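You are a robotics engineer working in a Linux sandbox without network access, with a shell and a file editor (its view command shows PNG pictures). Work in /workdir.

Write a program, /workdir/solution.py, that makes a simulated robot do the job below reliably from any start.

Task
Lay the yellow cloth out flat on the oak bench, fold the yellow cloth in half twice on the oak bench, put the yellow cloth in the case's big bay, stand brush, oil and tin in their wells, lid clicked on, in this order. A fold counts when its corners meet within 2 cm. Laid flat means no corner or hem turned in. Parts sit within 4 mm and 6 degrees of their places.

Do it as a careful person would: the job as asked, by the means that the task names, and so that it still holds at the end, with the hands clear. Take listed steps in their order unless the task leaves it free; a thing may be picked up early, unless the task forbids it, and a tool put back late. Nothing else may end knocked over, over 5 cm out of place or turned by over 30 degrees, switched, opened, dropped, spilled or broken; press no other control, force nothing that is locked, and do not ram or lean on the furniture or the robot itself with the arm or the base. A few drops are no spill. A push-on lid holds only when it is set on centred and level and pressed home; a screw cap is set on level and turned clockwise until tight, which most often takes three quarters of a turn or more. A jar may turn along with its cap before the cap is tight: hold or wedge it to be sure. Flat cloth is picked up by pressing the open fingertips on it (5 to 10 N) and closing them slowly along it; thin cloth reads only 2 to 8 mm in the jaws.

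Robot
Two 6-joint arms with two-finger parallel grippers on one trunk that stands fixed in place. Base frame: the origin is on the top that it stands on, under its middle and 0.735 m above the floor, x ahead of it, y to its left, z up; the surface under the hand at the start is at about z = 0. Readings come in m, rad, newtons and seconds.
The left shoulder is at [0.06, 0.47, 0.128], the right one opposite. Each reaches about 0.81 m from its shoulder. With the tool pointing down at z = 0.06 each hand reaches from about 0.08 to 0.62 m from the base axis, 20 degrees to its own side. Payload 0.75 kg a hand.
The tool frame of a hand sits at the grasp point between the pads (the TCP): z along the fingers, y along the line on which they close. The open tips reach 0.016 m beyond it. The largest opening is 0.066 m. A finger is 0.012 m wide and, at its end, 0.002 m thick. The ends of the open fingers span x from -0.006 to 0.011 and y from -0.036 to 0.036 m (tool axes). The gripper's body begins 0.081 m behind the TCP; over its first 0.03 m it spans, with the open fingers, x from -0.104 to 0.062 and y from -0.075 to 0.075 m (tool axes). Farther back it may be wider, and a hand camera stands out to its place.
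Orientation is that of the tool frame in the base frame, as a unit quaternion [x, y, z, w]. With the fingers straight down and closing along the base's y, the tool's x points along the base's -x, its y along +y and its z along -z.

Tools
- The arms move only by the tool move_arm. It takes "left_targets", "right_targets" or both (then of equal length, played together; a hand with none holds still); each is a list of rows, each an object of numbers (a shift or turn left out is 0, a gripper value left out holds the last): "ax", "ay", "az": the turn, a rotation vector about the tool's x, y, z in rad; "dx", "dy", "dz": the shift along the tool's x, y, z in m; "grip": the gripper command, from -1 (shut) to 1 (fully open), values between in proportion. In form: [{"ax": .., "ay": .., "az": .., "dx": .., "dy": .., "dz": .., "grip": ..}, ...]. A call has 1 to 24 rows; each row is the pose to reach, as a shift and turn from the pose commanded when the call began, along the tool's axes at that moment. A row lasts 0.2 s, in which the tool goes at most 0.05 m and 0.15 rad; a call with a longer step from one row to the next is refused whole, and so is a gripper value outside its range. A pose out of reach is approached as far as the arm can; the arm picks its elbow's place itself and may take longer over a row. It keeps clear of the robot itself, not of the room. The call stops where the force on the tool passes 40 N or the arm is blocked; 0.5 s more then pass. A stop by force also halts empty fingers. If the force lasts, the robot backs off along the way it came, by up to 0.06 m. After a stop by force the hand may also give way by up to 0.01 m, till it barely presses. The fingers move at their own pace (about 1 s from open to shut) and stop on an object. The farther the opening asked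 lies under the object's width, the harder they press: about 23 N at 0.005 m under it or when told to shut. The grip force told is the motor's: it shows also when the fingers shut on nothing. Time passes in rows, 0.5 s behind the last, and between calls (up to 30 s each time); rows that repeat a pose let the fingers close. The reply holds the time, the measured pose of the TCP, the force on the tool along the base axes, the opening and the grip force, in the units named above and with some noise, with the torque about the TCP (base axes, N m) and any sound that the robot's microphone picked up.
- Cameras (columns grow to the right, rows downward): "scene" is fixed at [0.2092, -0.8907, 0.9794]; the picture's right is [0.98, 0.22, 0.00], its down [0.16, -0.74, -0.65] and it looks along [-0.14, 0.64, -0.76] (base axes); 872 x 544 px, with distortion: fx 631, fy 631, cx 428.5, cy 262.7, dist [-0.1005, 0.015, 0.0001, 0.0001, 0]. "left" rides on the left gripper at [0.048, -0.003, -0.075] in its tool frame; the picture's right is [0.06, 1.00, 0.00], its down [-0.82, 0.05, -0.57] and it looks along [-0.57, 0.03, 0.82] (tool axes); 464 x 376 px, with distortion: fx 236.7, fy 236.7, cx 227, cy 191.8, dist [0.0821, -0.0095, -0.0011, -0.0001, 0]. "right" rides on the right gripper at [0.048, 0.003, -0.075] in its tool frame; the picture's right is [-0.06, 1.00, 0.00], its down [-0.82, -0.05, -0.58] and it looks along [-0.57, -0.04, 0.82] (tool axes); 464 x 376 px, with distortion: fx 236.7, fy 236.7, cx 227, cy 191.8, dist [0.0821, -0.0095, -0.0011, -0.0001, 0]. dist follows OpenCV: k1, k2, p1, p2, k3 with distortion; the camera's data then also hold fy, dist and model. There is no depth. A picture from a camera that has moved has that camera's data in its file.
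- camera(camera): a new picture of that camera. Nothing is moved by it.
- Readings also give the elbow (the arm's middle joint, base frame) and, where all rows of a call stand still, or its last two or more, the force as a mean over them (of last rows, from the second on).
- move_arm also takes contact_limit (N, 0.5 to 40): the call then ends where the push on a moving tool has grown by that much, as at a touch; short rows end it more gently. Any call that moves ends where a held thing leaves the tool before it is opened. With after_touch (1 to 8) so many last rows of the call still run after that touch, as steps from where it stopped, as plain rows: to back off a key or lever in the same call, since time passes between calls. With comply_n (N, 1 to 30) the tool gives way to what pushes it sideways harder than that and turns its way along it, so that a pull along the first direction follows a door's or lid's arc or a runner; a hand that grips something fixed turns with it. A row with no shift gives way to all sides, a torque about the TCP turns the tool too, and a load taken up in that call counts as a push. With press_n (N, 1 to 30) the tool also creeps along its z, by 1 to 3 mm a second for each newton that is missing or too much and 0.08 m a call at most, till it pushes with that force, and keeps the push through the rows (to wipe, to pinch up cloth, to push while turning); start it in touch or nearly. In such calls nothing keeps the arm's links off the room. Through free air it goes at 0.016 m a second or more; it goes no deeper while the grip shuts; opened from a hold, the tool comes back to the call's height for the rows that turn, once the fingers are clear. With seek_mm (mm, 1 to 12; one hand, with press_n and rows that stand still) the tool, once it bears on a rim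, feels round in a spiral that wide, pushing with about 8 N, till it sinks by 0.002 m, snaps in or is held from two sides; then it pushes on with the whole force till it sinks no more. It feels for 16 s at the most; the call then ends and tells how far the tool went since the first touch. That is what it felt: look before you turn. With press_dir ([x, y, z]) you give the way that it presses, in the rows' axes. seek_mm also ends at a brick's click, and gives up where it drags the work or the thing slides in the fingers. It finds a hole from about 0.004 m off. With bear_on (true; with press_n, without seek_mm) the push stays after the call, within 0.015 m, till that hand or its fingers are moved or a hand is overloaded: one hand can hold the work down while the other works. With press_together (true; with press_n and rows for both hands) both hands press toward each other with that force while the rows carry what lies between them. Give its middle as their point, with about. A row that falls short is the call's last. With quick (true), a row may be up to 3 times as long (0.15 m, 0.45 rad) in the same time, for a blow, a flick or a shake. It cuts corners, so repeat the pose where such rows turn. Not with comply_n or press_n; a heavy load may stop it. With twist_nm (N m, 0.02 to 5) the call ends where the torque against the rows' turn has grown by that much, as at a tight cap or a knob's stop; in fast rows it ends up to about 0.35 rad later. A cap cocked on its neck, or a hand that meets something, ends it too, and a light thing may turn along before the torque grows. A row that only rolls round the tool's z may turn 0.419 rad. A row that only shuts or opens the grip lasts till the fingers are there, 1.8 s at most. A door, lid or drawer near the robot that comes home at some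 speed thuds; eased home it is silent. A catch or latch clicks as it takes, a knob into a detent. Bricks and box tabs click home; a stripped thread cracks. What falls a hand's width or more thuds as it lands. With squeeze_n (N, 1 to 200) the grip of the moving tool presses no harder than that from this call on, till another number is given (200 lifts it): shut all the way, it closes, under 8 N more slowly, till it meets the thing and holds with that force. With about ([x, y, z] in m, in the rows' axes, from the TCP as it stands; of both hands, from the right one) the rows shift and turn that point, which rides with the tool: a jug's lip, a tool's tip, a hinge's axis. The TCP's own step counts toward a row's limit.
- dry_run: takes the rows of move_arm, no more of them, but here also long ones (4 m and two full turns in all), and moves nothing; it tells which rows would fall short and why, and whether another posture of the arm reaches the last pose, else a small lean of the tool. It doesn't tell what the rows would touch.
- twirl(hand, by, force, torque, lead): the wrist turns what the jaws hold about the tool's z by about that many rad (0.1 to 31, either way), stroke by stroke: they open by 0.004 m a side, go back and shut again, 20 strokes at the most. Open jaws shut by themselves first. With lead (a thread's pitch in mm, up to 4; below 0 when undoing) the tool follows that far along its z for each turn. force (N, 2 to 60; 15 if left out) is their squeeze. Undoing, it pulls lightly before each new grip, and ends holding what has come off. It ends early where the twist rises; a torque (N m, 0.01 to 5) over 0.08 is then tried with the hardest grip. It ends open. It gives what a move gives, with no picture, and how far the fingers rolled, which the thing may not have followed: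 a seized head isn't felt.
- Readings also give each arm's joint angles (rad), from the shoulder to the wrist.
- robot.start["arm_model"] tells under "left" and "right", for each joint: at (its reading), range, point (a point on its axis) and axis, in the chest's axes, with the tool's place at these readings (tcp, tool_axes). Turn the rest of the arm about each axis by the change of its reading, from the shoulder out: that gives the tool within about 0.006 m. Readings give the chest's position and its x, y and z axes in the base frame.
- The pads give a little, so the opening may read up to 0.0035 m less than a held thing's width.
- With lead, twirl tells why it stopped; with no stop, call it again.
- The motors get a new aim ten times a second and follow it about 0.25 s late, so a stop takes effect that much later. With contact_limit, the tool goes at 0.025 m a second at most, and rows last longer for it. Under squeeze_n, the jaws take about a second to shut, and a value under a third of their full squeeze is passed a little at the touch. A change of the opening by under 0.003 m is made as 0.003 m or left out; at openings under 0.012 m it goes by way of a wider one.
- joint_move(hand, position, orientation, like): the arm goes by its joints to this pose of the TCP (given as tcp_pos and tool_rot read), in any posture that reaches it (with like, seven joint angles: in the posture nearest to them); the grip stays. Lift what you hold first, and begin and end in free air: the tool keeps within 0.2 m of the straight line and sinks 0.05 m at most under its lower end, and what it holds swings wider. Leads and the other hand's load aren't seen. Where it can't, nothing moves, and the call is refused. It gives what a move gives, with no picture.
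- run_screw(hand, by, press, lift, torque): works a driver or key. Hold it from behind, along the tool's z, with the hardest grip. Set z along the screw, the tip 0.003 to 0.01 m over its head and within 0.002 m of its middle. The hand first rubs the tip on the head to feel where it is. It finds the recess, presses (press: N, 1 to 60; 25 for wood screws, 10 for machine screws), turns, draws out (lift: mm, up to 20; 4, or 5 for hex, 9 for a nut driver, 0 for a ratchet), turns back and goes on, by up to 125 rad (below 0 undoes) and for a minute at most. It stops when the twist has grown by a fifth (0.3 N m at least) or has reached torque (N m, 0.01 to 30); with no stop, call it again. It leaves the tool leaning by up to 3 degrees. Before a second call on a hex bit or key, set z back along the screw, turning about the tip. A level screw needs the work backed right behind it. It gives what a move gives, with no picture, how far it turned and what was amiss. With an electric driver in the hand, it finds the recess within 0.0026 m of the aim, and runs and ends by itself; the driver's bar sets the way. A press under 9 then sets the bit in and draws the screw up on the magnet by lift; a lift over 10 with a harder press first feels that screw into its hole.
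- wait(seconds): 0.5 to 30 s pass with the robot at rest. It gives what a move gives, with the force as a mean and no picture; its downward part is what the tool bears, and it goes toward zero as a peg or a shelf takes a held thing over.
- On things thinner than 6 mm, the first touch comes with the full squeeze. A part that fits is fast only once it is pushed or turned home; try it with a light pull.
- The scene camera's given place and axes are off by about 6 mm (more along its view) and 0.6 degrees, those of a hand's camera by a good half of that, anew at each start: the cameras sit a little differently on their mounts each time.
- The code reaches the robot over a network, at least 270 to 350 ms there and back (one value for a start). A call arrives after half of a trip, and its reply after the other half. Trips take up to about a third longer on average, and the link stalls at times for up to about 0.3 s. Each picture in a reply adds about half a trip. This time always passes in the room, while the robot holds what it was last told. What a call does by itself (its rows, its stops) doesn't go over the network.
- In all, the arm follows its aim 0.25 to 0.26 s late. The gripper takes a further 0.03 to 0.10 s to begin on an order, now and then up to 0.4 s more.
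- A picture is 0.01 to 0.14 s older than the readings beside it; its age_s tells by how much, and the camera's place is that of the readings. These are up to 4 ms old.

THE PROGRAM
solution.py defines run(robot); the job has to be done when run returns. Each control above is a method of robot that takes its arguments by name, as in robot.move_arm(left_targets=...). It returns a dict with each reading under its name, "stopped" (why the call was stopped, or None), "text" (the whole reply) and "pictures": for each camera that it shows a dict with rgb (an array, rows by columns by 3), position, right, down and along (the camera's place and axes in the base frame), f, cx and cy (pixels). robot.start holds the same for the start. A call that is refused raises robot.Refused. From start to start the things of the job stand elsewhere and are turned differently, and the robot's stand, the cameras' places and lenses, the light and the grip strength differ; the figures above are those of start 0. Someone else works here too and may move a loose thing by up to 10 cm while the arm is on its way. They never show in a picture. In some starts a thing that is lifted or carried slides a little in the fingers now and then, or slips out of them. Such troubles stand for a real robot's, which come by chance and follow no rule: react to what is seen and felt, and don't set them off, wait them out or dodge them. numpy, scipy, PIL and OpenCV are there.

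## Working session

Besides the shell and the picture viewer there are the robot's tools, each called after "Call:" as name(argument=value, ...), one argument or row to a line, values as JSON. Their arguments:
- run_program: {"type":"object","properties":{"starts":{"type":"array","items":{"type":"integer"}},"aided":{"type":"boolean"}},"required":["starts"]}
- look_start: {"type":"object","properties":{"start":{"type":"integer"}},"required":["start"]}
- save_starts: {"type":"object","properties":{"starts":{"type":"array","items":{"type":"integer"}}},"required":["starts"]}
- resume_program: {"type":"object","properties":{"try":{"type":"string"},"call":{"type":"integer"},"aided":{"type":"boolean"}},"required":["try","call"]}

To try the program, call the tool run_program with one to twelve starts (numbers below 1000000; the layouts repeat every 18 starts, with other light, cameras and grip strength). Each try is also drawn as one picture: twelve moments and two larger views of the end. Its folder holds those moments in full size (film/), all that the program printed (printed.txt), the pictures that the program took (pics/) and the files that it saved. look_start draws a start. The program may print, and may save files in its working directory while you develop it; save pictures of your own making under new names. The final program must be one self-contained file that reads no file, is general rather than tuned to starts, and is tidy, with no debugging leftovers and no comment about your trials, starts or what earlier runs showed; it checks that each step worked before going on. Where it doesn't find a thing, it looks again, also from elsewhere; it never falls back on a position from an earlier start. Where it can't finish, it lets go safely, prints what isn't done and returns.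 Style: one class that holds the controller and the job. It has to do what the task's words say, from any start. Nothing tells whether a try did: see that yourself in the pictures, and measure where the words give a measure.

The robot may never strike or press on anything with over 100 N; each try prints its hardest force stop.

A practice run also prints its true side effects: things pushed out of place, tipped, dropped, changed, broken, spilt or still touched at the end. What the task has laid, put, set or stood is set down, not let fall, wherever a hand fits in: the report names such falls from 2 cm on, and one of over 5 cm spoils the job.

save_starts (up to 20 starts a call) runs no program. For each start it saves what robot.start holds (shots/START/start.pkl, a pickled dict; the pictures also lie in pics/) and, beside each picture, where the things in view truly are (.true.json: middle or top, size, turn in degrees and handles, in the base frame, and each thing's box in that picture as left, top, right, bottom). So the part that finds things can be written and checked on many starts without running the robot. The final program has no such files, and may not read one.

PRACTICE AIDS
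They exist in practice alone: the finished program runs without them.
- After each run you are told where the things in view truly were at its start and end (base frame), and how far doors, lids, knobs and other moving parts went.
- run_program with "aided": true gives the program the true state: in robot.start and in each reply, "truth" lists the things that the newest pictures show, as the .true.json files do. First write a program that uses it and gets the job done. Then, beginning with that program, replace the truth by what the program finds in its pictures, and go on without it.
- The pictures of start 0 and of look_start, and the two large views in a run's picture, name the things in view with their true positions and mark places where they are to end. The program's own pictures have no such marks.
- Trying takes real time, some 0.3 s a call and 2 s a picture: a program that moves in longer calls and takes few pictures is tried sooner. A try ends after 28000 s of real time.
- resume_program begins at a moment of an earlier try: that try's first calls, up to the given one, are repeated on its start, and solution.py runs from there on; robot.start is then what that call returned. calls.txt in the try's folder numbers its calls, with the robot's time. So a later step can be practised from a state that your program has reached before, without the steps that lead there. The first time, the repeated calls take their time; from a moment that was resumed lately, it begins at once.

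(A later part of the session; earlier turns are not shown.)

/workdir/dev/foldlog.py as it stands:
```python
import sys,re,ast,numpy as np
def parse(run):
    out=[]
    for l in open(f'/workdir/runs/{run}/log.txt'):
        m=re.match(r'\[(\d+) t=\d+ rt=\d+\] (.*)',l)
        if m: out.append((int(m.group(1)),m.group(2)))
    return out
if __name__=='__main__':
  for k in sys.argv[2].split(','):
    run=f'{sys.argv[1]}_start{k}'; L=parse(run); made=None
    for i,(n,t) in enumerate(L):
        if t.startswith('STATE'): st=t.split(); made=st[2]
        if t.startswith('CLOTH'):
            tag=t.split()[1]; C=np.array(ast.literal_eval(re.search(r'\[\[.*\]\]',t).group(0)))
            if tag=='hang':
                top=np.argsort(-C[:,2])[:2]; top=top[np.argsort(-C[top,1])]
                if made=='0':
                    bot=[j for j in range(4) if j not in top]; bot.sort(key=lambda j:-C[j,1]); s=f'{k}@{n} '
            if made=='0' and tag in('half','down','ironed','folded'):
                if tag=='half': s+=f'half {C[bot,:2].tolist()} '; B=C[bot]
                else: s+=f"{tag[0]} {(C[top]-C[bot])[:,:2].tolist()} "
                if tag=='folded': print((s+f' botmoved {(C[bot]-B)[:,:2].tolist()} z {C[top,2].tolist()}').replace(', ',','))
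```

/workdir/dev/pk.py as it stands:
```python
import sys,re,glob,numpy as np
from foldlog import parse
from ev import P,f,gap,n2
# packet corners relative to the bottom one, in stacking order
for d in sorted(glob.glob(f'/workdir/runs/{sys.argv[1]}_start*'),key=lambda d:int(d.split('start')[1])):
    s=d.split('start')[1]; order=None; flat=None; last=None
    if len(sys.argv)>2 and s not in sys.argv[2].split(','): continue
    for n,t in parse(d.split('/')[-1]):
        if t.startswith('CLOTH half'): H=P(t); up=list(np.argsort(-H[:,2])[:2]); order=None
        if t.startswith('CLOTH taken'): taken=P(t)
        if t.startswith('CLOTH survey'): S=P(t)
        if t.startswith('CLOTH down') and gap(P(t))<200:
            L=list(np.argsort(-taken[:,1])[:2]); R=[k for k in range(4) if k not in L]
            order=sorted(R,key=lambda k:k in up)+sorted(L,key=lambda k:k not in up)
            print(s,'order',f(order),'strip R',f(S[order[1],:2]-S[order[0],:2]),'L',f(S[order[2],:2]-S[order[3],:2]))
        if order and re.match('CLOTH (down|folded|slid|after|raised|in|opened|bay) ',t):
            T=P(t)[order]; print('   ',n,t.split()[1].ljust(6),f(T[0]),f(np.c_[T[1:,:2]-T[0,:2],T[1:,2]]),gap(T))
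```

```bash
cd /workdir/dev; cat parts/40_cloth_do*; cat parts/30_cloth_see*
```

```text
    # ------------------------------------------------------------------ handling the cloth

    def press_way(self, hand):
        """The way to press, in the rows' axes, so that the soft arm pushes straight down."""
        arm = self.arms[hand]
        outward = unit(self.pose(hand)[0][:2] - SHOULDERS[hand])
        return (arm.command[1].T @ unit(at(-0.3 * outward, -1.0))).tolist()

    def holds_cloth(self, *hands):
        return all(0.0004 < self.opening(hand) < 0.02 for hand in hands)

    def plan_bite(self, hand, tip, sense, avoid=None, floor=0.0):
        """A pinch at a tip of the cloth's outline: one finger beside the cloth, the other on it; or None.

        The hand tilts about its closing line where it must.
        """
        waist = heading(tip.point - SHOULDERS[hand])
        yaw = waist + wrap(tip.inward + sense * np.pi / 2 - waist)
        for tilt in (0.0, 0.15, -0.15, 0.3, -0.3, 0.4, -0.4, 0.5, -0.5, 0.6, -0.6):
            bite = SimpleNamespace(**vars(tip), yaw=yaw, tilt=tilt)
            self.aim_bite(bite, bite.point, bite.layers)
            poses = [(at(xy, floor + z), bite.rotation) for xy, z in ((bite.spot, 0.0), (bite.spot, 0.05), (bite.grip, 0.0))]
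            if self.things_gap(*poses[0], bite.opening) > 0.005 and all(
                    self.slack(hand, *pose) > 0.05 and room_gap(*pose) > 0.012
                    and (avoid is None or hands_gap(pose, avoid) > 0.015) for pose in poses):
                return bite
        return None

    @staticmethod
    def aim_bite(bite, point, layers):
        """Set where the jaws come down and end, and how they roll as they close, so that the outer finger scrapes the bench."""
        bite.point = point
        bite.spot, bite.grip = (point + (share * bite.opening - bite.outside) * along(bite.inward) for share in (0.5, 1.0))
        bite.openings = np.linspace(bite.opening, 0.0, int(bite.opening / 0.006) + 1)
        rolls = (layers - 0.7) * PRESSED_LAYER / np.clip(bite.openings, 0.015, bite.opening - bite.outside - 0.006)
        bite.rotations = [hand_down(bite.yaw, bite.tilt * along(bite.yaw) + roll * (bite.outside > 0) * along(bite.inward))
                          for roll in rolls]
        bite.rotation = bite.rotations[0]

    def plan_bites(self, tips, senses):
        """Pinches for both hands (left, right), with a pose in which the left one waits for the right; or None."""
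        left, free = self.plan_bite("left", tips[0], senses[0]), self.plan_bite("right", tips[1], senses[1])
        if not left or not free:
            return None
        tip, toward = at(left.grip, 0.016), heading(tips[1].point - tips[0].point)
        best = None
        for lean, aside in [(0.0, 0.0), *product((0.35, 0.55, 0.75), (0.0, 0.6, -0.6, 1.1, -1.1))]:
            waiting = self.upright("left", tip, left.yaw, lean * along(toward + aside))
            clear = self.slack("left", tip, waiting) > 0.05 and min(room_gap(tip, waiting), self.things_gap(tip, waiting, 0.0)) > 0.01
            right = clear and self.plan_bite("right", tips[1], senses[1], (tip, waiting))
            cost = right and abs(left.tilt) + abs(right.tilt) + 0.2 * lean
            if right and (best is None or cost < best.cost):
                best = SimpleNamespace(left=left, right=right, waiting=waiting, cost=cost)
                if abs(right.tilt) <= abs(free.tilt):
                    break
        return best

    def sight_tip(self, hand, bite):
        """Where the hovering hand sees the tip that it is to pinch, or None."""
        view = self.look(hand)
        band = 0.018 if bite.pointed else 0.003
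        points = at(bite.point, 0.0) + grid((-0.03, 0.04), (-band, band + 0.0005), 0.001, LAYER) @ about_z(bite.inward).T
        yellow = sample(view.yellowness - view.redness, project(view, points)) > 0.34
        inside = np.flatnonzero(np.convolve(yellow.any(1), np.ones(8), "valid") == 8)
        if not len(inside):
            return None
        first = inside[0]
        if first == 0:
            return None if yellow[0].mean() > 0.5 else bite.point
        return points[first, int(round(np.nonzero(yellow[first:first + 3])[1].mean())), :2]

    def nip(self, hand, bite, floor=0.0):
        """Press the open fingertips down, close them toward the inner one and lift a little; says whether they hold cloth."""
        spot, rotation, opening = bite.spot, bite.rotation, bite.opening
        heights = (floor + 0.035, floor + 0.007 + PRESSED_LAYER * bite.layers)
        if self.go(hand, *[(at(spot, z), rotation, opening) for z in heights], step=0.008):
            return False
        position, axes = self.arms[hand].command
        rows = [(position + at((opening - now) / 2 * along(bite.inward), 0.0) - (turned - rotation) @ TIP,
                 turned @ rotation.T @ axes, now) for turned, now in zip(bite.rotations, bite.openings)]
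        if self.send({hand: rows[:1] * 4 + rows + rows[-1:] * 5}, press_n=8, press_dir=self.press_way(hand)):
            self.set_jaws([hand], [0.0] * 3)
        self.st(hand, 'closed')
        self.floor[hand] = self.pose(hand)[0][2] - floor - PRESSED_LAYER * bite.layers - 0.005 * abs(bite.tilt)
        self.go(hand, *[(at(bite.grip, floor + 0.02), rotation)] * 2)
        self.note("pinch", hand, bite.point, "yaw", round(bite.yaw, 2), "tilt", bite.tilt, self.holds_cloth(hand), self.opening(hand))
        if self.holds_cloth(hand):
            return True
        self.set_jaws([hand], [0.02] * 2)
        return False

    def pinch(self, hand, bite):
        """Look at a tip of the cloth from close above and take it, in up to three ways."""
        for again, extra in enumerate((0.0, -1.0, 1.5)):
            if self.travel(hand, at(bite.spot, 0.0) - 0.06 * bite.rotation[:, 2], bite.rotation, OPEN,
                           height=0.04 if again else 0.09):
                return False
            point = self.sight_tip(hand, bite)
            self.note("sighted", hand, None if point is None else ((point - bite.point) * 1000).round())
            if point is None:
                return False
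            bite.opening += 0.004 * bool(again)
            self.aim_bite(bite, point, bite.layers + extra)
            if self.nip(hand, bite):
                return True
        return False

    def take(self, bites):
        """Pinch with the left hand and then with the right; if either fails, both let go."""
        self.make_room("right", (at(bites.left.spot, 0.05), bites.left.rotation))
        for hand, bite in zip(HANDS, (bites.left, bites.right)):
            if not self.pinch(hand, bite):
                self.missed.append(bite.point)
                self.let_go(hand)
                if hand == "right":
                    self.set_down("left")
                return False
            if hand == "left":
                self.go("left", (at(bite.grip, 0.016), bites.waiting))
        return True

    def hang(self, bites, middle, span, yaws):
        """Lift the pinched cloth until it hangs from both hands, side by side over `middle`."""
        left, right = bites.left.grip, bites.right.grip
        start, angle, apart = (left + right) / 2, heading(left - right), norm(left - right)
        first = {"left": bites.left.yaw, "right": bites.right.yaw}
        self.move_pair(*[self.pair(start + share * (middle - start), apart + share * (span - apart), z,
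                                   {hand: first[hand] + share * (yaws[hand] - first[hand]) for hand in HANDS},
                                   angle + share * wrap(np.pi / 2 - angle))
                         for share, z in ((0.0, 0.05), (0.1, 0.13), (0.35, 0.22), (0.7, 0.3), (1.0, 0.34))], step=0.03)

    def set_down(self, *hands):
        """Lower these hands to the bench and let the cloth go."""
        self.move({hand: [(at(self.pose(hand)[0], 0.012), self.pose(hand)[1])] for hand in hands}, step=0.02)
        self.let_go(*hands)

    def let_go(self, *hands, rise=0.08):
        """Open the jaws a little where they are and draw the hands back."""
        self.set_jaws(hands, [min(OPEN, max(self.opening(hand) for hand in hands) + 0.014)] * 2)
        poses = {hand: self.pose(hand) for hand in hands}
        self.move({hand: [(tip - 0.025 * rotation[:, 2] + z * UP, rotation) for z in (0.005, rise)]
                   for hand, (tip, rotation) in poses.items()}, step=0.015)

    def let_go_flat(self, outward, layers, spots=CORNER_SPOTS, floor=0.0):
        """Let go of flaps that are to fall {hand: outward}, and press out the arches which the pinches leave behind them.

        The inner fingers stay where they are as the jaws open. `spots` are how far outward the shut fingertips then press.
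        """
        grips = {hand: self.pose(hand) for hand in outward}

        def visit(stops, **options):
            ways = {hand: [] for hand in grips}
            for hand, (out, z, opening) in product(grips, stops):
                tip = at(grips[hand][0][:2] + out * outward[hand], floor + self.floor[hand] + z)
                ways[hand].append((tip, self.reachable(hand, tip, grips[hand][1]), opening))
            self.move(ways, **options)

        stack = LAYER * layers
        visit([(out, stack + 0.009, opening) for out, opening in ((0.002, 0.012), (0.008, 0.018), (0.013, 0.024), (0.014, 0.024))], step=0.01)
        self.C("opened")
        visit([(0.02, stack + 0.02, 0.024), (0.036, stack + 0.024, 0.024), (0.03, 0.055, 0.024)], step=0.008)
        self.C("released")
        visit([(spots[0], 0.055, 0.0)] * 2)
        for spot in spots:
            visit([(spot, z, 0.0) for z in (stack + 0.018, stack + 0.006, stack / 2 - 0.002, stack / 2 - 0.002, stack + 0.018)],
                  step=0.008, free=False)
            self.C("ironed")
        visit([(spots[-1], 0.07, 0.02)])
        [self.pic(hand, 'ironed') for hand in grips if layers > 1]

    def pair(self, middle, span, z, yaws, angle=np.pi / 2, lean=(0.0, 0.0), splay=0.0):
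        """Poses of both hands, `span` apart with the left one toward `angle`, leaning apart by `splay` as nearly as they can."""
        best = (-np.inf, None)
        for apart, both in product(sorted(np.arange(0.0, 0.75, 0.07), key=lambda value: abs(value - splay)), (0.0, 0.1, 0.2, 0.3)):
            poses = {}
            for hand, side in zip(HANDS, (1, -1)):
                tip = at(middle + side * span / 2 * along(angle), z)
                poses[hand] = (tip, self.upright(hand, tip, yaws[hand], lean - (both + side * apart) * along(angle)))
            gap = min(hands_gap(*poses.values()) - 0.025, *(room_gap(*pose) - 0.015 for pose in poses.values()))
            best = max(best, (gap - 0.01 * apart, poses), key=lambda entry: entry[0])
            if gap > 0:
                return poses
        return best[1]

    def move_pair(self, *pairs, **options):
        return self.move({hand: [pair[hand] for pair in pairs] for hand in HANDS}, **options)

    # ------------------------------------------------------------------ laying the cloth flat

    def fetch(self, cloth):
        """Pinch the cloth wherever one hand gets at it, and lay it down in the middle of the bench."""
        cells = np.argwhere(cv2.erode(cloth.mask, disc(25)) if cloth.area > 0.015 else cloth.mask)
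        for point in map_points(self.chance.permutation(cells)[:60]):
            hand = "left" if point[1] > 0.0 else "right"
            local = (at(point, 0.0) - at(self.case, 0.0)) @ about_z(self.case[2])
            in_bay = (np.abs(local - BAY_MIDDLE)[:2] < BAY_HALF - 0.03).all()
            tip = cloth_tip(point, heading(cloth.middle - point), layers=2)
            tip.opening, tip.outside = 0.055, -0.001
            bites = [self.plan_bite(hand, tip, sense, floor=0.011 * in_bay) for sense in (1, -1)]
            bite = next((bite for bite in bites if bite), None)
            if bite and (in_bay or not self.ground(at(point, 0.0))):
                break
        else:
            raise Unfinished("the cloth lies where the hands cannot take it")
        self.park(other(hand))
        self.travel(hand, at(bite.spot, 0.08), bite.rotation, OPEN)
        if self.nip(hand, bite, 0.007 * in_bay):
            away = unit(CLOTH_SPOT - bite.grip if norm(CLOTH_SPOT - bite.grip) > 0.1 else [-1.0, 0.0])
            tips = [at(bite.grip, 0.15), at((bite.grip + CLOTH_SPOT) / 2 - 0.05 * away, 0.3)] + [
                at(CLOTH_SPOT + ahead * away, z) for ahead, z in ((-0.07, 0.3), (0.0, 0.18), (0.06, 0.07), (0.09, 0.025))]
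            self.go(hand, *[(tip, self.upright(hand, tip, bite.yaw)) for tip in tips], step=0.025)
        self.let_go(hand)
        self.last_round = SimpleNamespace(points=[], edge=False, area=0.0)

    def plan_stroke(self, k, stroke):
        """How one hand pins the cloth while a finger of the other strokes out over corner `k`; or None."""
        corners, plans = self.cloth.box.corners, []
        hand = "left" if corners[k][1] > self.cloth.middle[1] else "right"
        holder, waist = other(hand), heading(corners[k] - SHOULDERS[hand])
        for step, sense, lean, (pin_lean, pin_yaw) in product((1, -1), (1, -1), (0.35, 0.2, 0.1), PINS):
            hem, inward = corners[k] - corners[(k + step) % 4], unit(corners[(k - step) % 4] - corners[k])
            spot, *points = [at(corners[k] + ahead * unit(hem) + aside * inward, 0.0) for ahead, aside in stroke]
            out = unit(points[-1] - points[0])[:2]
            pin = (spot, self.upright(holder, spot, heading(spot[:2] - SHOULDERS[holder]) + pin_yaw, pin_lean * out))
            rotation = self.upright(hand, at(corners[k], 0.06), waist + wrap(heading(out) + sense * np.pi / 2 - waist), lean * out)
            jaws = 0.014 * rotation[:, 1] * np.sign(rotation[:2, 1] @ out)
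            path = [(point + jaws, rotation) for point in points]
            gap = min(0.02, self.slack(holder, *pin) / 5, room_gap(*pin), 3 * self.things_gap(*pin, 0.0),
                      *(min(self.slack(hand, *pose) / 5, room_gap(*pose), hands_gap(pose, pin), 3 * self.things_gap(*pose, 0.028))
                        for pose in path))
            if gap > 0.01 and jaws[2] > 0.001 and norm(hem) > 0.015 - stroke[0][0]:
                plans.append(SimpleNamespace(hand=hand, pin=pin, path=path,
                                             rating=gap + 2 * jaws[2] - 0.003 * pin_lean + 0.002 * self.chance.random()))
        return max(plans, key=lambda plan: plan.rating, default=None)

    def stroke_corners(self, corners, stroke):
        """Stroke these corners of the cloth's outline flat; says whether the hands could get at any."""
        plans = [plan for plan in (self.plan_stroke(k, stroke) for k in corners) if plan]
        self.note("STROKES", len(corners), [(plan.hand, round(plan.rating, 3)) for plan in plans])
        for plan in plans:
            self.stroke(plan)
        return bool(plans)

    def stroke(self, plan):
        """Stroke a pleat, an arch or a flap that lies on top out of a corner."""
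        hand, holder = plan.hand, other(plan.hand)
        (spot, pinning), (start, rotation) = plan.pin, plan.path[0]
        self.make_room(hand, plan.pin)
        self.travel(holder, spot + 0.04 * UP, pinning, 0.0, height=0.08)
        self.go(holder, (spot + 0.008 * UP, pinning), step=0.008)
        self.set_jaws([holder], [0.0] * 6, press_n=12, press_dir=self.press_way(holder), bear_on=True)
        self.travel(hand, start + 0.045 * UP, rotation, 0.028, height=0.08)
        self.pic(hand, 'before'); self.C('before')
        self.go(hand, (start + 0.01 * UP, rotation), step=0.008)
        tips = [plan.path[0][0]] * 3 + [tip for a, b in zip(plan.path, plan.path[1:]) for tip in np.linspace(a[0], b[0], 5)[1:]]
        position, axes = self.arms[hand].command
        self.send({hand: [(position + tip - start, axes, 0.028) for tip in tips]}, press_n=3, press_dir=self.press_way(hand))
        self.st(hand, f'stroked, wanted {plan.path[-1][0]}'); self.C('stroked')
        self.go(hand, *[(at(tip, z), rotation) for tip, z in ((self.pose(hand)[0], 0.03), (plan.path[1][0], 0.07))], step=0.015)
        self.pic(hand, 'after')
        self.go(holder, (spot + 0.07 * UP, pinning, 0.02), step=0.015)
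        self.C('after')

    def plan_spread(self, tips, middle):
        """How the hands take these two tips (left, right) and turn to lay the cloth by them, or None."""
        across = tips[0].point - tips[1].point
        side = np.sign(cross(middle - tips[1].point, across))
        swing = wrap(np.pi / 2 - heading(across))
        plans = []
        for senses in product((1, -1), repeat=2):
            bites = self.plan_bites(tips, senses)
            if bites:
                yaws = {hand: bite.yaw + swing + np.clip(wrap(heading([side, -sign]) - bite.inward - swing), -0.9, 0.9)
                        for hand, bite, sign in zip(HANDS, (bites.left, bites.right), (1, -1))}
                roll = max(abs(yaws["left"] + 1), abs(yaws["right"] - 1))
                if roll < 2.45:
                    plans.append(SimpleNamespace(bites=bites, yaws=yaws, side=side, tips=tips,
                                                 cost=0.6 * bites.cost + 0.1 * roll + 0.5 * max(0, abs(swing) - 1.3)))
        return min(plans, key=lambda plan: plan.cost, default=None)

    def choose_spread(self, cloth, stalled):
        """The best two tips to spread the cloth by: like corners, an edge's length apart and on one side of it."""
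        last = self.last_round
        gained = cloth.area > last.area + 0.012
        tips = self.cloth_tips(cloth)
        for tip in tips:
            if (stalled or cloth.area < 0.085) and any(norm(tip.point - point) < 0.05 for point in last.points):
                tip.score += -1.5 if not gained else 0.1 if last.edge else -0.5
            tip.score += 0.2 * self.chance.random() - sum(norm(tip.point - point) < 0.03 for point in self.missed[-4:])
        rated = []
        for two in combinations(tips, 2):
            two = sorted(two, key=lambda tip: -tip.point[1])
            across = two[0].point - two[1].point
            offsets = cross(unit(across), cloth.outline - two[1].point)
            beyond = min(offsets.max(), -offsets.min())
            if norm(across) > 0.12:
                rated.append((two[0].score + two[1].score - 10 * beyond
                              - 5 * max(0, 0.29 - norm(across)) - 30 * max(0, norm(across) - 0.33), two))
        plans = []
        for rating, two in sorted(rated, key=lambda entry: -entry[0]):
            if plans and rating < max(score for score, _ in plans):
                break
            for order in (two, two[::-1]):
                plan = self.plan_spread(order, cloth.middle) if order[0].point[1] > order[1].point[1] - 0.08 else None
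                if plan:
                    plans.append((rating - plan.cost, plan))
        return max(plans, key=lambda entry: entry[0], default=(0, None))[1]

    def stretch(self, middle, span, z, yaws):
        """Draw the hands apart until the soft arms lag because the cloth is taut; returns the taut length."""
        least = 0.003
        while span < 0.335 and self.holds_cloth(*HANDS):
            span += 0.012
            self.move_pair(self.pair(middle, span, z, yaws), step=0.004, free=False)
            lag = span - norm(self.pose("left")[0] - self.pose("right")[0])
            least = min(least, max(lag, 0.0))
            if lag - least > 0.006:
                return span - 1.8 * lag
        return span

    def spread(self, cloth, plan):
        """Take two tips, lift the cloth, stretch it and lay it down while drawing it along the bench."""
        if not self.take(plan.bites):
            return
        span = min(norm(plan.bites.left.grip - plan.bites.right.grip), 0.27)
        middle = CLOTH_SPOT + [0.06 * plan.side, 0.0]
        self.hang(plan.bites, middle, span, plan.yaws)
        span = self.stretch(middle, span, 0.34, plan.yaws)
        self.C(f"span {span:.3f} {self.opening('left')} {self.opening('right')}")
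        y = CLOTH_SPOT[1] + max(0.0, span - 0.28) / 2
        stages = LAY_NEAR if plan.side > 0 else LAY_FAR
        holding = [hand for hand in HANDS if self.holds_cloth(hand)]
        if len(holding) == 1:
            hand, = holding
            self.park(other(hand))
            tips = [np.array([x, y, z]) for x, z in stages]
            self.go(hand, *[(tip, self.upright(hand, tip, plan.yaws[hand])) for tip in tips], step=0.025)
        elif holding:
            self.move_pair(*[self.pair(np.array([x, y]), span, z, plan.yaws, lean=np.array([2.5 * max(0, x - 0.48), 0.0]))
                             for x, z in stages], step=0.02)
        edge = self.holds_cloth(*HANDS) and 0.245 < span < 0.305
        self.missed = []
        self.last_round = SimpleNamespace(points=[self.pose(hand)[0][:2] for hand in holding], edge=edge, area=cloth.area)
        if edge:
            self.let_go_flat({hand: unit([-plan.side, side]) for hand, side in zip(HANDS, (1, -1))}, 1)
        else:
            self.let_go(*(holding or HANDS))

    def lay_flat(self):
        """Spread the cloth until it lies flat where the hands can fold it; says whether it does."""
        best, stalls = 0.0, 0
        for _ in range(ROUNDS):
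            for again in (False, True):
                cloth = self.cloth
                if cloth.box is None or cloth.area < (0.084 if stalls else 0.091) or (again and cloth.folds == 0):
                    break
                if not self.stroke_corners([k for k in np.argsort(-cloth.box.blunt)[:2] if cloth.box.blunt[k] > 0.011], HEM_STROKE):
                    break
                self.survey_cloth(CLOTH_SPOT)
            cloth = self.cloth
            if cloth.folds == 0 and self.plan_first_fold(cloth.box):
                return True
            on_bench = self.ground(np.c_[cloth.outline, np.zeros(len(cloth.outline))]).mean() < 0.3 * CASE_BLOCK
            plan = on_bench and stalls < 4 and self.choose_spread(cloth, stalls > 0)
            if plan:
                self.spread(cloth, plan)
            else:
                self.fetch(cloth)
            self.survey_cloth(CLOTH_SPOT)
            best = max(best, cloth.area) if plan else 0.0
            stalls = stalls + 1 if self.cloth.area < best + 0.003 else 0
        return False

    # ------------------------------------------------------------------ seeing the cloth

    def map_cloth(self, views, z=0.003):
        """The cloth's outline from above, as these views show it, or None."""
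        points = grid(*MAP_RANGE, 0.001, z)
        total, weights, close = (np.zeros(points.shape[:2], np.float32) for _ in range(3))
        for view in views:
            pixels = project(view, points)
            rays = view.pos - points
            steep = rays[..., 2] / norm(rays)
            seen = in_picture(view, pixels) & (sample(view.robot, pixels) < 0.5) & (rays @ view.rot[:, 2] < 0)
            weight = seen * steep**8 / rays[..., 2] ** 3
            total += weight * sample(view.yellowness - view.redness, pixels)
            weights += weight
            if view.camera in HANDS:
                close = np.maximum(close, seen * steep)
        yellow = total / (weights + 1e-9)
        count, labels = cv2.connectedComponents(cv2.morphologyEx((yellow > 0.34).astype(np.uint8), cv2.MORPH_OPEN, disc(1)))
        strong = np.bincount(labels[yellow > 0.55], minlength=count)
        strong[0] = 0
        if strong.max() < 3000:
            return None
        parts = np.isin(labels, np.flatnonzero((strong > 150) & (strong > 0.4 * np.bincount(labels.ravel()))))
        joined = cv2.morphologyEx((parts | (labels == strong.argmax())).astype(np.uint8), cv2.MORPH_CLOSE, disc(3))
        border = max(cv2.findContours(joined, cv2.RETR_EXTERNAL, cv2.CHAIN_APPROX_NONE)[0], key=cv2.contourArea)
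        mask = cv2.fillPoly(np.zeros_like(joined), [border], 1)
        outline = resample(gaussian_filter1d(map_points(border[:, 0, ::-1]), 1.2, axis=0, mode="wrap"))
        area = cross(outline, np.roll(outline, -1, 0)).sum() / 2
        rim = cv2.morphologyEx(mask, cv2.MORPH_GRADIENT, disc(8))
        return SimpleNamespace(outline=outline if area > 0 else outline[::-1], area=abs(area), mask=mask, views=views,
                               middle=map_points(np.argwhere(mask).mean(0)), unseen=rim & (close < 0.8))

    def look_down(self, hand, spot, height):
        """A view of a spot from above it; the other hand makes room."""
        tip = at(spot, height)
        toward = heading(spot - SHOULDERS[hand])
        choices = [(tip - at(back * along(toward), 0.0), toward + shift) for back in np.arange(0.0, 0.25, 0.03)
                   for shift in (0.0, 0.8, -0.8)]
        poses = [(point, hand_viewing(point, at(spot, 0.0), yaw)) for point, yaw in choices]
        pose = next((pose for pose in poses if self.slack(hand, *pose) > 0.05 and room_gap(*pose) > 0.01), None)
        if pose is None:
            return None
        self.make_room(other(hand), pose)
        self.travel(hand, *pose, OPEN)
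        return self.look(hand)

    def make_room(self, hand, pose):
        """Park this hand if it is near a pose that the other one is to take."""
        if hands_gap(self.pose(hand), pose) < 0.12 or norm(self.pose(hand)[0][:2] - pose[0][:2]) < 0.3:
            self.park(hand)

    def survey_cloth(self, spot=None, folds=0):
        """Map the cloth, looking down on it until all of its outline is seen; says whether it lies folded so often."""
        views, z = [self.look("scene")], 0.003 + LAYER * folds
        cloth = self.map_cloth(views, z)
        spots = [cloth.middle] if spot is None and cloth else [] if spot is None else [spot]
        spots += [CLOTH_SPOT + [0.0, y] for y in (0.0, 0.2, -0.2)]
        for _ in range(6):
            hand = "left" if spots[0][1] > -0.03 else "right"
            view = self.look_down(hand, spots.pop(0), 0.27)
            views += [view] if view else []
            cloth = self.map_cloth(views, z)
            if cloth:
                count, _, stats, middles = cv2.connectedComponentsWithStats(cloth.unseen)
                if count == 1 or stats[1:, 4].max() < 150:
                    break
                spots = [map_points(middles[1 + stats[1:, 4].argmax(), ::-1])]
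            elif not spots:
                break
        if cloth is None:
            raise Unfinished("the cloth was not found")
        cloth.box = self.fit_box(cloth)
        cloth.folds = self.count_folds(cloth, cloth.box)
        self.state_log(cloth, cloth.box, cloth.folds, folds)
        self.cloth = cloth
        return cloth.folds == folds

    def cloth_tips(self, cloth):
        """Tips of the outline: place, way inward, and how much each looks like a true corner."""
        outline = cloth.outline
        fine, middle, coarse = (tip_angles(outline, reach) for reach in (7, 15, 30))
        blend = fine + middle + 0.5 * coarse
        tips = []
        for k in np.flatnonzero((blend == minimum_filter1d(blend, 41, mode="wrap")) & (middle < 2.6)):
            ahead, behind = (unit(outline[(k + step) % len(outline)] - outline[k]) for step in (28, -28))
            inward = heading(ahead) + coarse[k] / 2
            score = -2.0 * max(0, fine[k] - 1.8) - 1.5 * max(0, middle[k] - 1.75) - max(0, abs(coarse[k] - 1.55) - 0.25)
            tips.append(cloth_tip(outline[k], wrap(inward), pointed=middle[k] < 2.1, score=score))
        return tips

    def fit_box(self, cloth):
        """The outline as a four-sided figure: its corners, and how far the outline strays from it."""
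        outline = cloth.outline
        corners = cv2.boxPoints(cv2.minAreaRect((outline * 1000).astype(np.float32))).astype(float) / 1000
        if cross(corners[1] - corners[0], corners[2] - corners[1]) < 0:
            corners = corners[::-1]
        marks = [int(norm(outline - corner).argmin()) for corner in corners]
        lines, bulge = [], 0.0
        for start, end in zip(marks, np.roll(marks, -1)):
            side = np.roll(outline, -start, 0)[:(end - start) % len(outline)]
            if len(side) < 40:
                return None
            line = cv2.fitLine(side[12:-12].astype(np.float32), cv2.DIST_L1, 0, 1e-4, 1e-4).ravel().astype(float)
            lines.append((line[2:], line[:2]))
            bulge = max(bulge, np.abs(cross(line[:2], side[12:-12] - line[2:])).max())
        corners = np.array([p + d * cross(q - p, e) / (cross(d, e) + 1e-9)
                            for (p, d), (q, e) in zip(lines, lines[-1:] + lines[:-1])])
        return SimpleNamespace(corners=corners, tips=outline[marks], bulge=bulge,
                               sides=norm(np.roll(corners, -1, 0) - corners),
                               blunt=np.array([norm(outline - corner).min() for corner in corners]),
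                               points=minimum_filter1d(tip_angles(outline, 10), 13, mode="wrap")[marks])

    def count_folds(self, cloth, box):
        """How often the cloth lies folded, going by its outline; None unless it is flat or neatly folded."""
        if box is None:
            return None
        short, long = sorted((box.sides[::2], box.sides[1::2]), key=sum)
        if short.min() > 0.29 and cloth.area > 0.089 and box.bulge < 0.012:
            return 0 if (box.blunt < np.where(box.points < 2.05, 0.028, 0.016)).all() else None
        if long.min() > 0.29 and 0.135 < short.min() and short.max() < 0.175 and box.bulge < 0.014:
            return 1
        if box.sides.min() > 0.13 and box.sides.max() < 0.185 and box.bulge < 0.02:
            return 2
        return None
```

```bash
cd /workdir/dev; python3 pk.py 075 0 2 3 4 13 14 | cut -c1-200
```

```text
0 order [0,1,2,3] strip R [10,18] L [15,-1]
    206 down   [339,-111,3] [[11,17,10],[-12,50,38],[-27,35,20]] 51
    208 folded [339,-111,3] [[11,17,10],[-4,0,15],[-30,26,13]] 42
    221 slid   [198,76,2] [[-9,-17,10],[5,4,13],[32,-19,12]] 41
    236 after  [207,79,1] [[-12,-15,9],[-1,1,10],[27,-29,11]] 41
    247 after  [202,86,1] [[-15,-11,6],[-4,4,2],[-9,-13,14]] 19
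    258 after  [208,93,1] [[-15,-10,5],[-3,4,3],[-11,-11,14]] 18
    271 raised [206,105,1] [[-13,-12,5],[-4,3,1],[-9,-20,14]] 24
    274 in     [232,-185,6] [[-14,-10,11],[-8,0,9],[-15,-24,20]] 28
    275 opened [232,-185,6] [[-14,-10,11],[-7,0,9],[-15,-25,20]] 29
    281 bay    [232,-185,6] [[-14,-10,11],[-7,0,9],[-15,-25,20]] 29
```

```bash
cd /workdir/dev; cat pk.py; python3 pk.py 075 2,3,4,13,14 | cut -c1-200; cat hooks.py | head -150
```

```text
import sys,re,glob,numpy as np
from foldlog import parse
from ev import P,f,gap,n2
# packet corners relative to the bottom one, in stacking order
for d in sorted(glob.glob(f'/workdir/runs/{sys.argv[1]}_start*'),key=lambda d:int(d.split('start')[1])):
    s=d.split('start')[1]; order=None; flat=None; last=None
    if len(sys.argv)>2 and s not in sys.argv[2].split(','): continue
    for n,t in parse(d.split('/')[-1]):
        if t.startswith('CLOTH half'): H=P(t); up=list(np.argsort(-H[:,2])[:2]); order=None
        if t.startswith('CLOTH taken'): taken=P(t)
        if t.startswith('CLOTH survey'): S=P(t)
        if t.startswith('CLOTH down') and gap(P(t))<200:
            L=list(np.argsort(-taken[:,1])[:2]); R=[k for k in range(4) if k not in L]
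            order=sorted(R,key=lambda k:k in up)+sorted(L,key=lambda k:k not in up)
            print(s,'order',f(order),'strip R',f(S[order[1],:2]-S[order[0],:2]),'L',f(S[order[2],:2]-S[order[3],:2]))
        if order and re.match('CLOTH (down|folded|slid|after|raised|in|opened|bay) ',t):
            T=P(t)[order]; print('   ',n,t.split()[1].ljust(6),f(T[0]),f(np.c_[T[1:,:2]-T[0,:2],T[1:,2]]),gap(T))
2 order [0,1,2,3] strip R [-6,1] L [12,-14]
    225 down   [332,-114,1] [[-6,2,2],[-19,39,34],[-41,27,18]] 49
    227 folded [332,-114,1] [[-5,1,2],[-10,-1,10],[-35,19,13]] 40
    238 slid   [184,69,1] [[6,0,2],[10,3,9],[38,-11,13]] 40
    255 after  [185,68,1] [[6,1,1],[12,2,7],[39,-19,13]] 43
    268 after  [183,74,1] [[4,3,1],[8,4,3],[8,2,14]] 9
    279 after  [186,81,1] [[5,3,1],[8,5,3],[10,2,14]] 10
    292 raised [185,91,1] [[5,3,1],[7,5,3],[9,-1,15]] 9
    295 in     [196,-208,6] [[3,-1,7],[3,1,8],[6,-9,19]] 11
    296 opened [196,-208,6] [[3,-1,7],[3,1,8],[6,-9,19]] 11
    302 bay    [196,-208,6] [[3,-1,7],[4,1,8],[6,-9,20]] 11
3 order [3,0,1,2] strip R [22,14] L [-10,2]
    234 down   [318,-105,1] [[24,13,9],[-13,36,28],[-4,44,30]] 44
    236 folded [318,-105,1] [[24,13,7],[5,15,19],[15,22,11]] 27
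    249 slid   [188,80,1] [[-21,-17,7],[-2,-15,19],[-11,-23,9]] 27
    264 after  [187,75,1] [[-23,-16,7],[0,-15,19],[-10,-30,7]] 32
    275 after  [181,85,1] [[-22,-13,4],[-8,-8,12],[-22,-16,11]] 27
    287 after  [184,89,1] [[-22,-10,4],[-8,-5,13],[-23,-14,6]] 27
    301 raised [183,92,1] [[-22,-11,4],[-9,-5,14],[-23,-18,4]] 29
    304 in     [223,-188,6] [[-23,-8,11],[-12,-8,21],[-27,-28,6]] 39
    305 opened [223,-188,6] [[-23,-9,11],[-12,-8,21],[-27,-28,6]] 39
    311 bay    [223,-188,6] [[-23,-8,11],[-12,-8,21],[-27,-28,6]] 39
4 order [2,1,0,3] strip R [-17,14] L [0,0]
    221 down   [353,-105,1] [[-19,15,2],[-25,42,27],[-27,43,10]] 51
    223 folded [352,-105,1] [[-18,15,2],[-8,27,10],[-23,40,12]] 46
    236 slid   [211,97,1] [[16,-17,2],[3,-30,10],[14,-47,12]] 49
    252 after  [213,90,1] [[22,-16,2],[0,-31,9],[8,-47,13]] 48
    263 after  [205,103,1] [[15,-12,2],[9,-28,4],[19,-41,12]] 45
    274 after  [210,106,1] [[14,-14,2],[8,-28,4],[17,-30,15]] 34
    287 raised [209,118,1] [[15,-13,2],[8,-28,4],[14,-36,14]] 39
    290 in     [206,-182,6] [[12,-6,7],[8,-30,10],[11,-45,20]] 46
    291 opened [206,-183,6] [[12,-5,7],[8,-29,10],[11,-44,20]] 45
    297 bay    [206,-183,6] [[12,-5,7],[8,-29,10],[11,-44,21]] 45
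13 order [3,2,1,0] strip R [4,4] L [-18,-25]
    237 down   [335,-114,8] [[4,3,7],[-14,41,16],[-19,37,29]] 43
    239 folded [337,-115,7] [[3,4,6],[-7,27,9],[-3,17,15]] 28
    250 slid   [207,65,6] [[-2,-4,5],[9,-24,12],[0,-16,18]] 26
    266 after  [207,60,6] [[-1,-3,6],[13,-24,10],[1,-21,13]] 27
    278 after  [205,69,4] [[-3,-2,4],[-11,-5,14],[-24,-18,7]] 30
    289 after  [206,71,4] [[-3,-1,4],[-12,-5,11],[-25,-15,6]] 29
    302 raised [207,83,5] [[-4,-1,5],[-10,-10,16],[-25,-23,4]] 34
    305 in     [231,-183,11] [[-4,-2,11],[-7,-15,26],[-37,-32,6]] 49
    306 opened [231,-183,11] [[-4,-2,11],[-7,-14,26],[-37,-32,6]] 49
    312 bay    [231,-183,11] [[-4,-2,11],[-7,-14,26],[-37,-31,6]] 48
14 order [1,2,3,0] strip R [16,8] L [2,-2]
    216 down   [324,-108,1] [[15,8,2],[-2,48,33],[-10,39,28]] 48
    218 folded [322,-110,1] [[15,8,2],[9,12,10],[0,21,12]] 21
    230 slid   [228,79,1] [[-15,-6,2],[-10,-12,9],[-5,-24,13]] 25
    246 after  [227,72,1] [[-13,-6,4],[-8,-12,9],[-2,-24,14]] 24
    257 after  [223,81,1] [[-15,-2,1],[-14,-5,2],[-19,-5,6]] 20
    269 after  [228,85,1] [[-14,-1,1],[-14,-3,2],[-18,-2,5]] 18
    282 raised [223,92,1] [[-15,-2,1],[-14,-4,2],[-27,-20,3]] 34
    285 in     [214,-203,6] [[-15,-2,6],[-16,-5,7],[-34,-36,13]] 50
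    286 opened [214,-203,6] [[-14,-3,6],[-16,-5,7],[-34,-37,12]] 50
    292 bay    [215,-204,6] [[-14,-3,6],[-16,-6,7],[-35,-37,12]] 51
import sys,time,pickle,copy,traceback,os; sys.path.insert(0,'/workdir/dev')
from job import *
import job as J
np.set_printoptions(precision=4, suppress=True, linewidth=170)
class Dev(Job):
    """logging wrapper: log.txt, log.pkl (views), checkpoints ck_<call>.pkl"""
    def __init__(s,robot,resume=None):
        if resume:
            s.__dict__.update(pickle.load(open(resume,'rb'))); s.robot=robot
            if 'left_tcp_pos' in robot.start: s.reading=robot.start
        else:
            s.n=0; s.truth=robot.start.get('truth'); s.start0=robot.start; Job.__init__(s,robot)
        s.views=[]; s.t0=time.time(); s.f=open('log.txt','w',buffering=1); s.tag=''
    def say(s,*a): print(f"[{s.n} t={s.reading['clock']:.0f} rt={time.time()-s.t0:.0f}]",*a,file=s.f)
    def note(s,*a): s.say(*a)
    def call(s,control,**k):
        s.n+=1; r=Job.call(s,control,**k)
        if r.get('truth'): s.truth=r['truth']
        if control!='camera':
            ex=[l[:150] for l in r['text'].split('\n') if l and not l.startswith(('left_','right_','chest','clock','stops so far','left joints','right joints'))]
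            if ex: s.say('   !',ex)
        return r
    def thing(s,name):
        for t in s.truth or []:
            if t['name'].endswith(name): return t
    def look(s,camera):
        v=Job.look(s,camera); cl=s.thing('cloth')
        e={k:x for k,x in v.__dict__.items() if k in('camera','dist','lens','given','angles','opening','pos','rot','tool')}
        e.update(png=cv2.imencode('.png',v.rgb)[1],tag=s.tag or sys._getframe(1).f_code.co_name,truth=s.truth,n=s.n); s.views.append(e)
        s.say(f'  pic {len(s.views)-1} {camera} {e["tag"]}',(cl['own_corners'],cl['lies_open']) if cl else ''); s.tag=''
        return v
    def pic(s,camera,tag=''): s.tag=tag or '-'; return s.look(camera)
    def st(s,h,tag=''):
        r=s.reading; p=s.pose(h)[0]; s.say(tag,h,p,'off',((p-s.arms[h].goal[0])*1e3).round(1),'F',r[h+'_force'],'open',r[h+'_opening'],r[h+'_grip_force'])
    def cal(s):
        """cached calibration"""
        import hashlib
        key=hashlib.md5(np.round(s.start0['pictures']['scene']['position'],4).tobytes()+np.round(s.start0['left_tcp_pos'],2).tobytes()).hexdigest()[:8]
        f=f'/workdir/cache/{key}.pkl'
        if os.path.exists(f):
            s.__dict__.update(pickle.load(open(f,'rb')))
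            for h in HANDS: s.sync(h)
            s.park(*HANDS)
        else:
            s.calibrate()
            s.say([(x.view.camera[0],len(x.points),round(float(np.sqrt(np.mean(s.misfit(x,s.case)**2))),1)) for x in s.sightings if x.thing=='case'])
            for x in s.sightings:
                for k in ('rgb','light','redness','yellowness','case_red','robot'): x.view.__dict__.pop(k,None)
            pickle.dump({k:getattr(s,k) for k in ('errors','case','wood','sightings')},open(f,'wb'))
            s.park(*HANDS)
        s.say('case',s.case); [s.say(k,(v*1e3).round(0)) for k,v in s.errors.items()]
    def state(s):
        d={k:v for k,v in s.__dict__.items() if k not in('robot','views','f','t0')}
        return d
    def ck(s,tag=''):
        pickle.dump(s.state(),open(f'ck_{s.n}.pkl','wb')); s.say('CHECKPOINT',tag,s.n)
    def finish(s):
        d=s.state(); d['sightings']=[]
        pickle.dump(dict(views=s.views,state=d),open('log.pkl','wb')); s.say('END')
def launch(cls,robot,resume=None):
    s=cls(robot,resume)
    try: s.work()
    except Exception: traceback.print_exc(file=s.f); print(traceback.format_exc().strip().split("\n")[-1][:100])
    finally: s.finish()
class Off(Job):
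    """offline replay of logged views"""
    def __init__(s,run):
        L=pickle.load(open(f'/workdir/runs/{run}/log.pkl','rb')); s.__dict__.update(L['state']); s.L=L['views']
    def note(s,*a): print(*a)
    def view(s,i,relocate=True):
        e=s.L[i]; v=SimpleNamespace(**e); v.rgb=cv2.imdecode(e['png'],1)
        if relocate: s.locate(v,s.errors[v.camera])
        s.colour(v); return v
    def thing(s,name,i=None):
        for e in (s.L if i is None else [s.L[i]]):
            for t in e['truth'] or []:
                if t['name'].endswith(name): return t
```

```bash
cd /workdir/dev; cat bias.py; python3 bias.py 075 1 | cut -c1-220; python3 bias.py 074 1 | cut -c1-220
```

```text
import sys,re,ast,glob,numpy as np
from foldlog import parse
from ev import P,f,gap,n2
for d in sorted(glob.glob(f'/workdir/runs/{sys.argv[1]}_start*'),key=lambda d:int(d.split('start')[1])):
    L=list(parse(d.split('/')[-1])); s=d.split('start')[1]
    i=0; ev=[]
    while i<len(L):
        n,t=L[i]
        if t.startswith('CLOTH taken'): taken=P(t); ev=[]
        if t.startswith('CLOTH half'): half=P(t)
        if re.match('CLOTH (down|opened|released|folded)',t): ev.append((t.split()[1],P(t)))
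        if t.startswith('CLOTH folded'):
            T=P(t)
            if gap(T)>250:
                top=sorted(np.argsort(-taken[:,0])[:2],key=lambda k:-taken[k,1]); bot=sorted([k for k in range(4) if k not in top],key=lambda k:-T[k,1])
                if sys.argv[2]=='1':
                    l=T[bot[0],:2]-T[bot[1],:2]; w=np.hypot(*l); l=l/w; R=np.array([[l[1],-l[0]],l])
                    print(s.ljust(2),'top',top,'w %d'%w,'moved',f((T[bot,:2]-half[bot,:2])),' '.join(f"{k[:4]} {f(np.c_[(E[top,:2]-E[bot,:2])@R.T,E[top,2]])}" for k,E in ev if k!='opened'),'bot',f(T[bot]))
            elif sys.argv[2]=='2':
                top=list(np.argsort(-taken[:,1])[:2]); bot=[k for k in range(4) if k not in top]
                top=sorted(top,key=lambda k:-strip[k,2]); bot=sorted(bot,key=lambda k:strip[k,2])
                print(s.ljust(2),'order',bot,top,'strip',f(strip[bot+top]),'moved',f(T[bot[0],:2]-strip[bot[0],:2]))
                for k,E in ev: print('      ',k[:4],f(np.c_[E[bot[1:]+top,:2]-E[bot[0],:2],E[bot[1:]+top,2]]))
        if t.startswith('CLOTH survey'): strip=P(t)
        if t.startswith('shift') and sys.argv[2]=='2': print(t)
        i+=1
0  top [np.int64(2), np.int64(1)] w 310 moved [[1,2],[0,0]] down [[-16,-17,35],[-18,17,22]] rele [[6,-7,21],[2,6,8]] fold [[8,-2,13],[4,9,7]] bot [[329,205,1],[334,-105,2]]
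2  top [np.int64(2), np.int64(1)] w 309 moved [[0,1],[0,-1]] down [[-14,-21,32],[-23,14,13]] rele [[11,-12,15],[-10,-1,2]] fold [[12,-10,12],[-4,-4,1]] bot [[337,190,2],[334,-119,1]]
3  top [np.int64(1), np.int64(0)] w 310 moved [[0,0],[4,-9]] down [[-22,-15,6],[-16,17,33]] rele [[-15,-7,2],[3,12,22]] fold [[-11,-2,3],[8,9,17]] bot [[312,220,7],[316,-90,2]]
4  top [np.int64(0), np.int64(1)] w 309 moved [[-2,4],[0,-1]] down [[-18,-26,26],[-24,18,10]] rele [[2,-5,11],[-19,8,2]] fold [[2,-3,7],[-17,14,2]] bot [[350,190,1],[347,-119,1]]
10 top [np.int64(2), np.int64(1)] w 299 moved [[2,1],[0,-1]] down [[-21,-3,24],[-24,11,21]] rele [[2,-8,22],[-12,-1,9]] fold [[7,-6,15],[-13,0,11]] bot [[358,168,1],[341,-131,1]]
12 top [np.int64(0), np.int64(1)] w 300 moved [[-2,3],[0,0]] down [[-13,-5,12],[-11,23,9]] rele [[-8,5,6],[-7,19,2]] fold [[-9,14,4],[-4,18,2]] bot [[307,187,13],[320,-113,2]]
13 top [np.int64(1), np.int64(2)] w 306 moved [[1,9],[5,-4]] down [[-17,-17,8],[-15,8,10]] rele [[-18,-21,2],[-10,-8,3]] fold [[-20,-25,2],[-7,-7,6]] bot [[333,196,3],[337,-110,7]]
14 top [np.int64(3), np.int64(2)] w 303 moved [[2,1],[0,-3]] down [[-10,-18,25],[-10,17,25]] rele [[3,-1,15],[11,7,21]] fold [[4,3,12],[13,3,9]] bot [[324,208,5],[319,-95,1]]
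21 top [np.int64(3), np.int64(2)] w 306 moved [[-2,1],[1,-1]] down [[-17,-21,22],[-25,11,9]] rele [[0,-10,10],[-12,-2,3]] fold [[4,-8,7],[-8,-3,1]] bot [[331,191,1],[333,-115,1]]
22 top [np.int64(3), np.int64(0)] w 312 moved [[-2,1],[5,-3]] down [[-14,-23,29],[-26,17,33]] rele [[8,-8,14],[5,6,11]] fold [[10,-5,10],[4,4,7]] bot [[333,223,1],[366,-88,1]]
0  top [np.int64(2), np.int64(1)] w 312 moved [[-1,4],[6,-2]] down [[-12,-14,35],[-19,19,22]] rele [[13,-8,20],[-2,7,11]] fold [[21,-9,10],[-1,5,9]] bot [[331,176,1],[345,-136,4]]
2  top [np.int64(2), np.int64(1)] w 308 moved [[0,1],[0,-1]] down [[-15,-21,31],[-24,12,17]] rele [[8,-10,16],[-14,3,9]] fold [[9,-9,13],[-15,2,11]] bot [[344,182,2],[342,-126,1]]
3  top [np.int64(2), np.int64(1)] w 304 moved [[0,10],[6,0]] down [[-20,-5,24],[-24,22,24]] rele [[-1,2,18],[-14,7,17]] fold [[-2,-1,11],[-13,5,14]] bot [[341,160,14],[332,-144,1]]
4  top [np.int64(1), np.int64(2)] w 296 moved [[-1,0],[-3,-1]] down [[-19,-23,8],[-18,3,32]] rele [[-12,-17,2],[-2,-3,24]] fold [[-16,-17,2],[5,-13,11]] bot [[339,182,4],[313,-113,1]]
7  top [np.int64(3), np.int64(2)] w 306 moved [[-1,1],[2,0]] down [[-23,-14,15],[-25,13,8]] rele [[-7,-2,3],[-4,13,3]] fold [[1,5,1],[-4,3,4]] bot [[346,213,1],[369,-93,1]]
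10 top [np.int64(2), np.int64(1)] w 307 moved [[1,1],[-1,0]] down [[-12,-21,25],[-21,17,22]] rele [[0,-6,17],[-6,7,8]] fold [[0,-6,14],[-6,9,12]] bot [[329,190,3],[334,-117,1]]
13 top [np.int64(3), np.int64(2)] w 305 moved [[8,5],[1,3]] down [[-29,-18,25],[-25,-1,24]] rele [[-11,-5,10],[-1,-3,15]] fold [[-10,-2,6],[0,1,11]] bot [[337,237,1],[354,-68,3]]
14 top [np.int64(2), np.int64(1)] w 306 moved [[0,1],[-1,-2]] down [[-23,-16,34],[-23,15,16]] rele [[-4,-1,17],[-10,6,10]] fold [[1,2,8],[-7,7,9]] bot [[326,185,1],[327,-121,1]]
20 top [np.int64(1), np.int64(2)] w 304 moved [[0,5],[-9,-2]] down [[-11,-10,14],[-9,9,9]] rele [[2,-13,2],[13,-4,4]] fold [[1,-15,1],[16,-2,3]] bot [[340,190,5],[322,-114,9]]
21 top [np.int64(3), np.int64(2)] w 307 moved [[-2,1],[1,-3]] down [[-18,-15,20],[-18,13,10]] rele [[10,-10,4],[-24,7,2]] fold [[12,-8,3],[-21,6,2]] bot [[319,198,1],[326,-109,8]]
```

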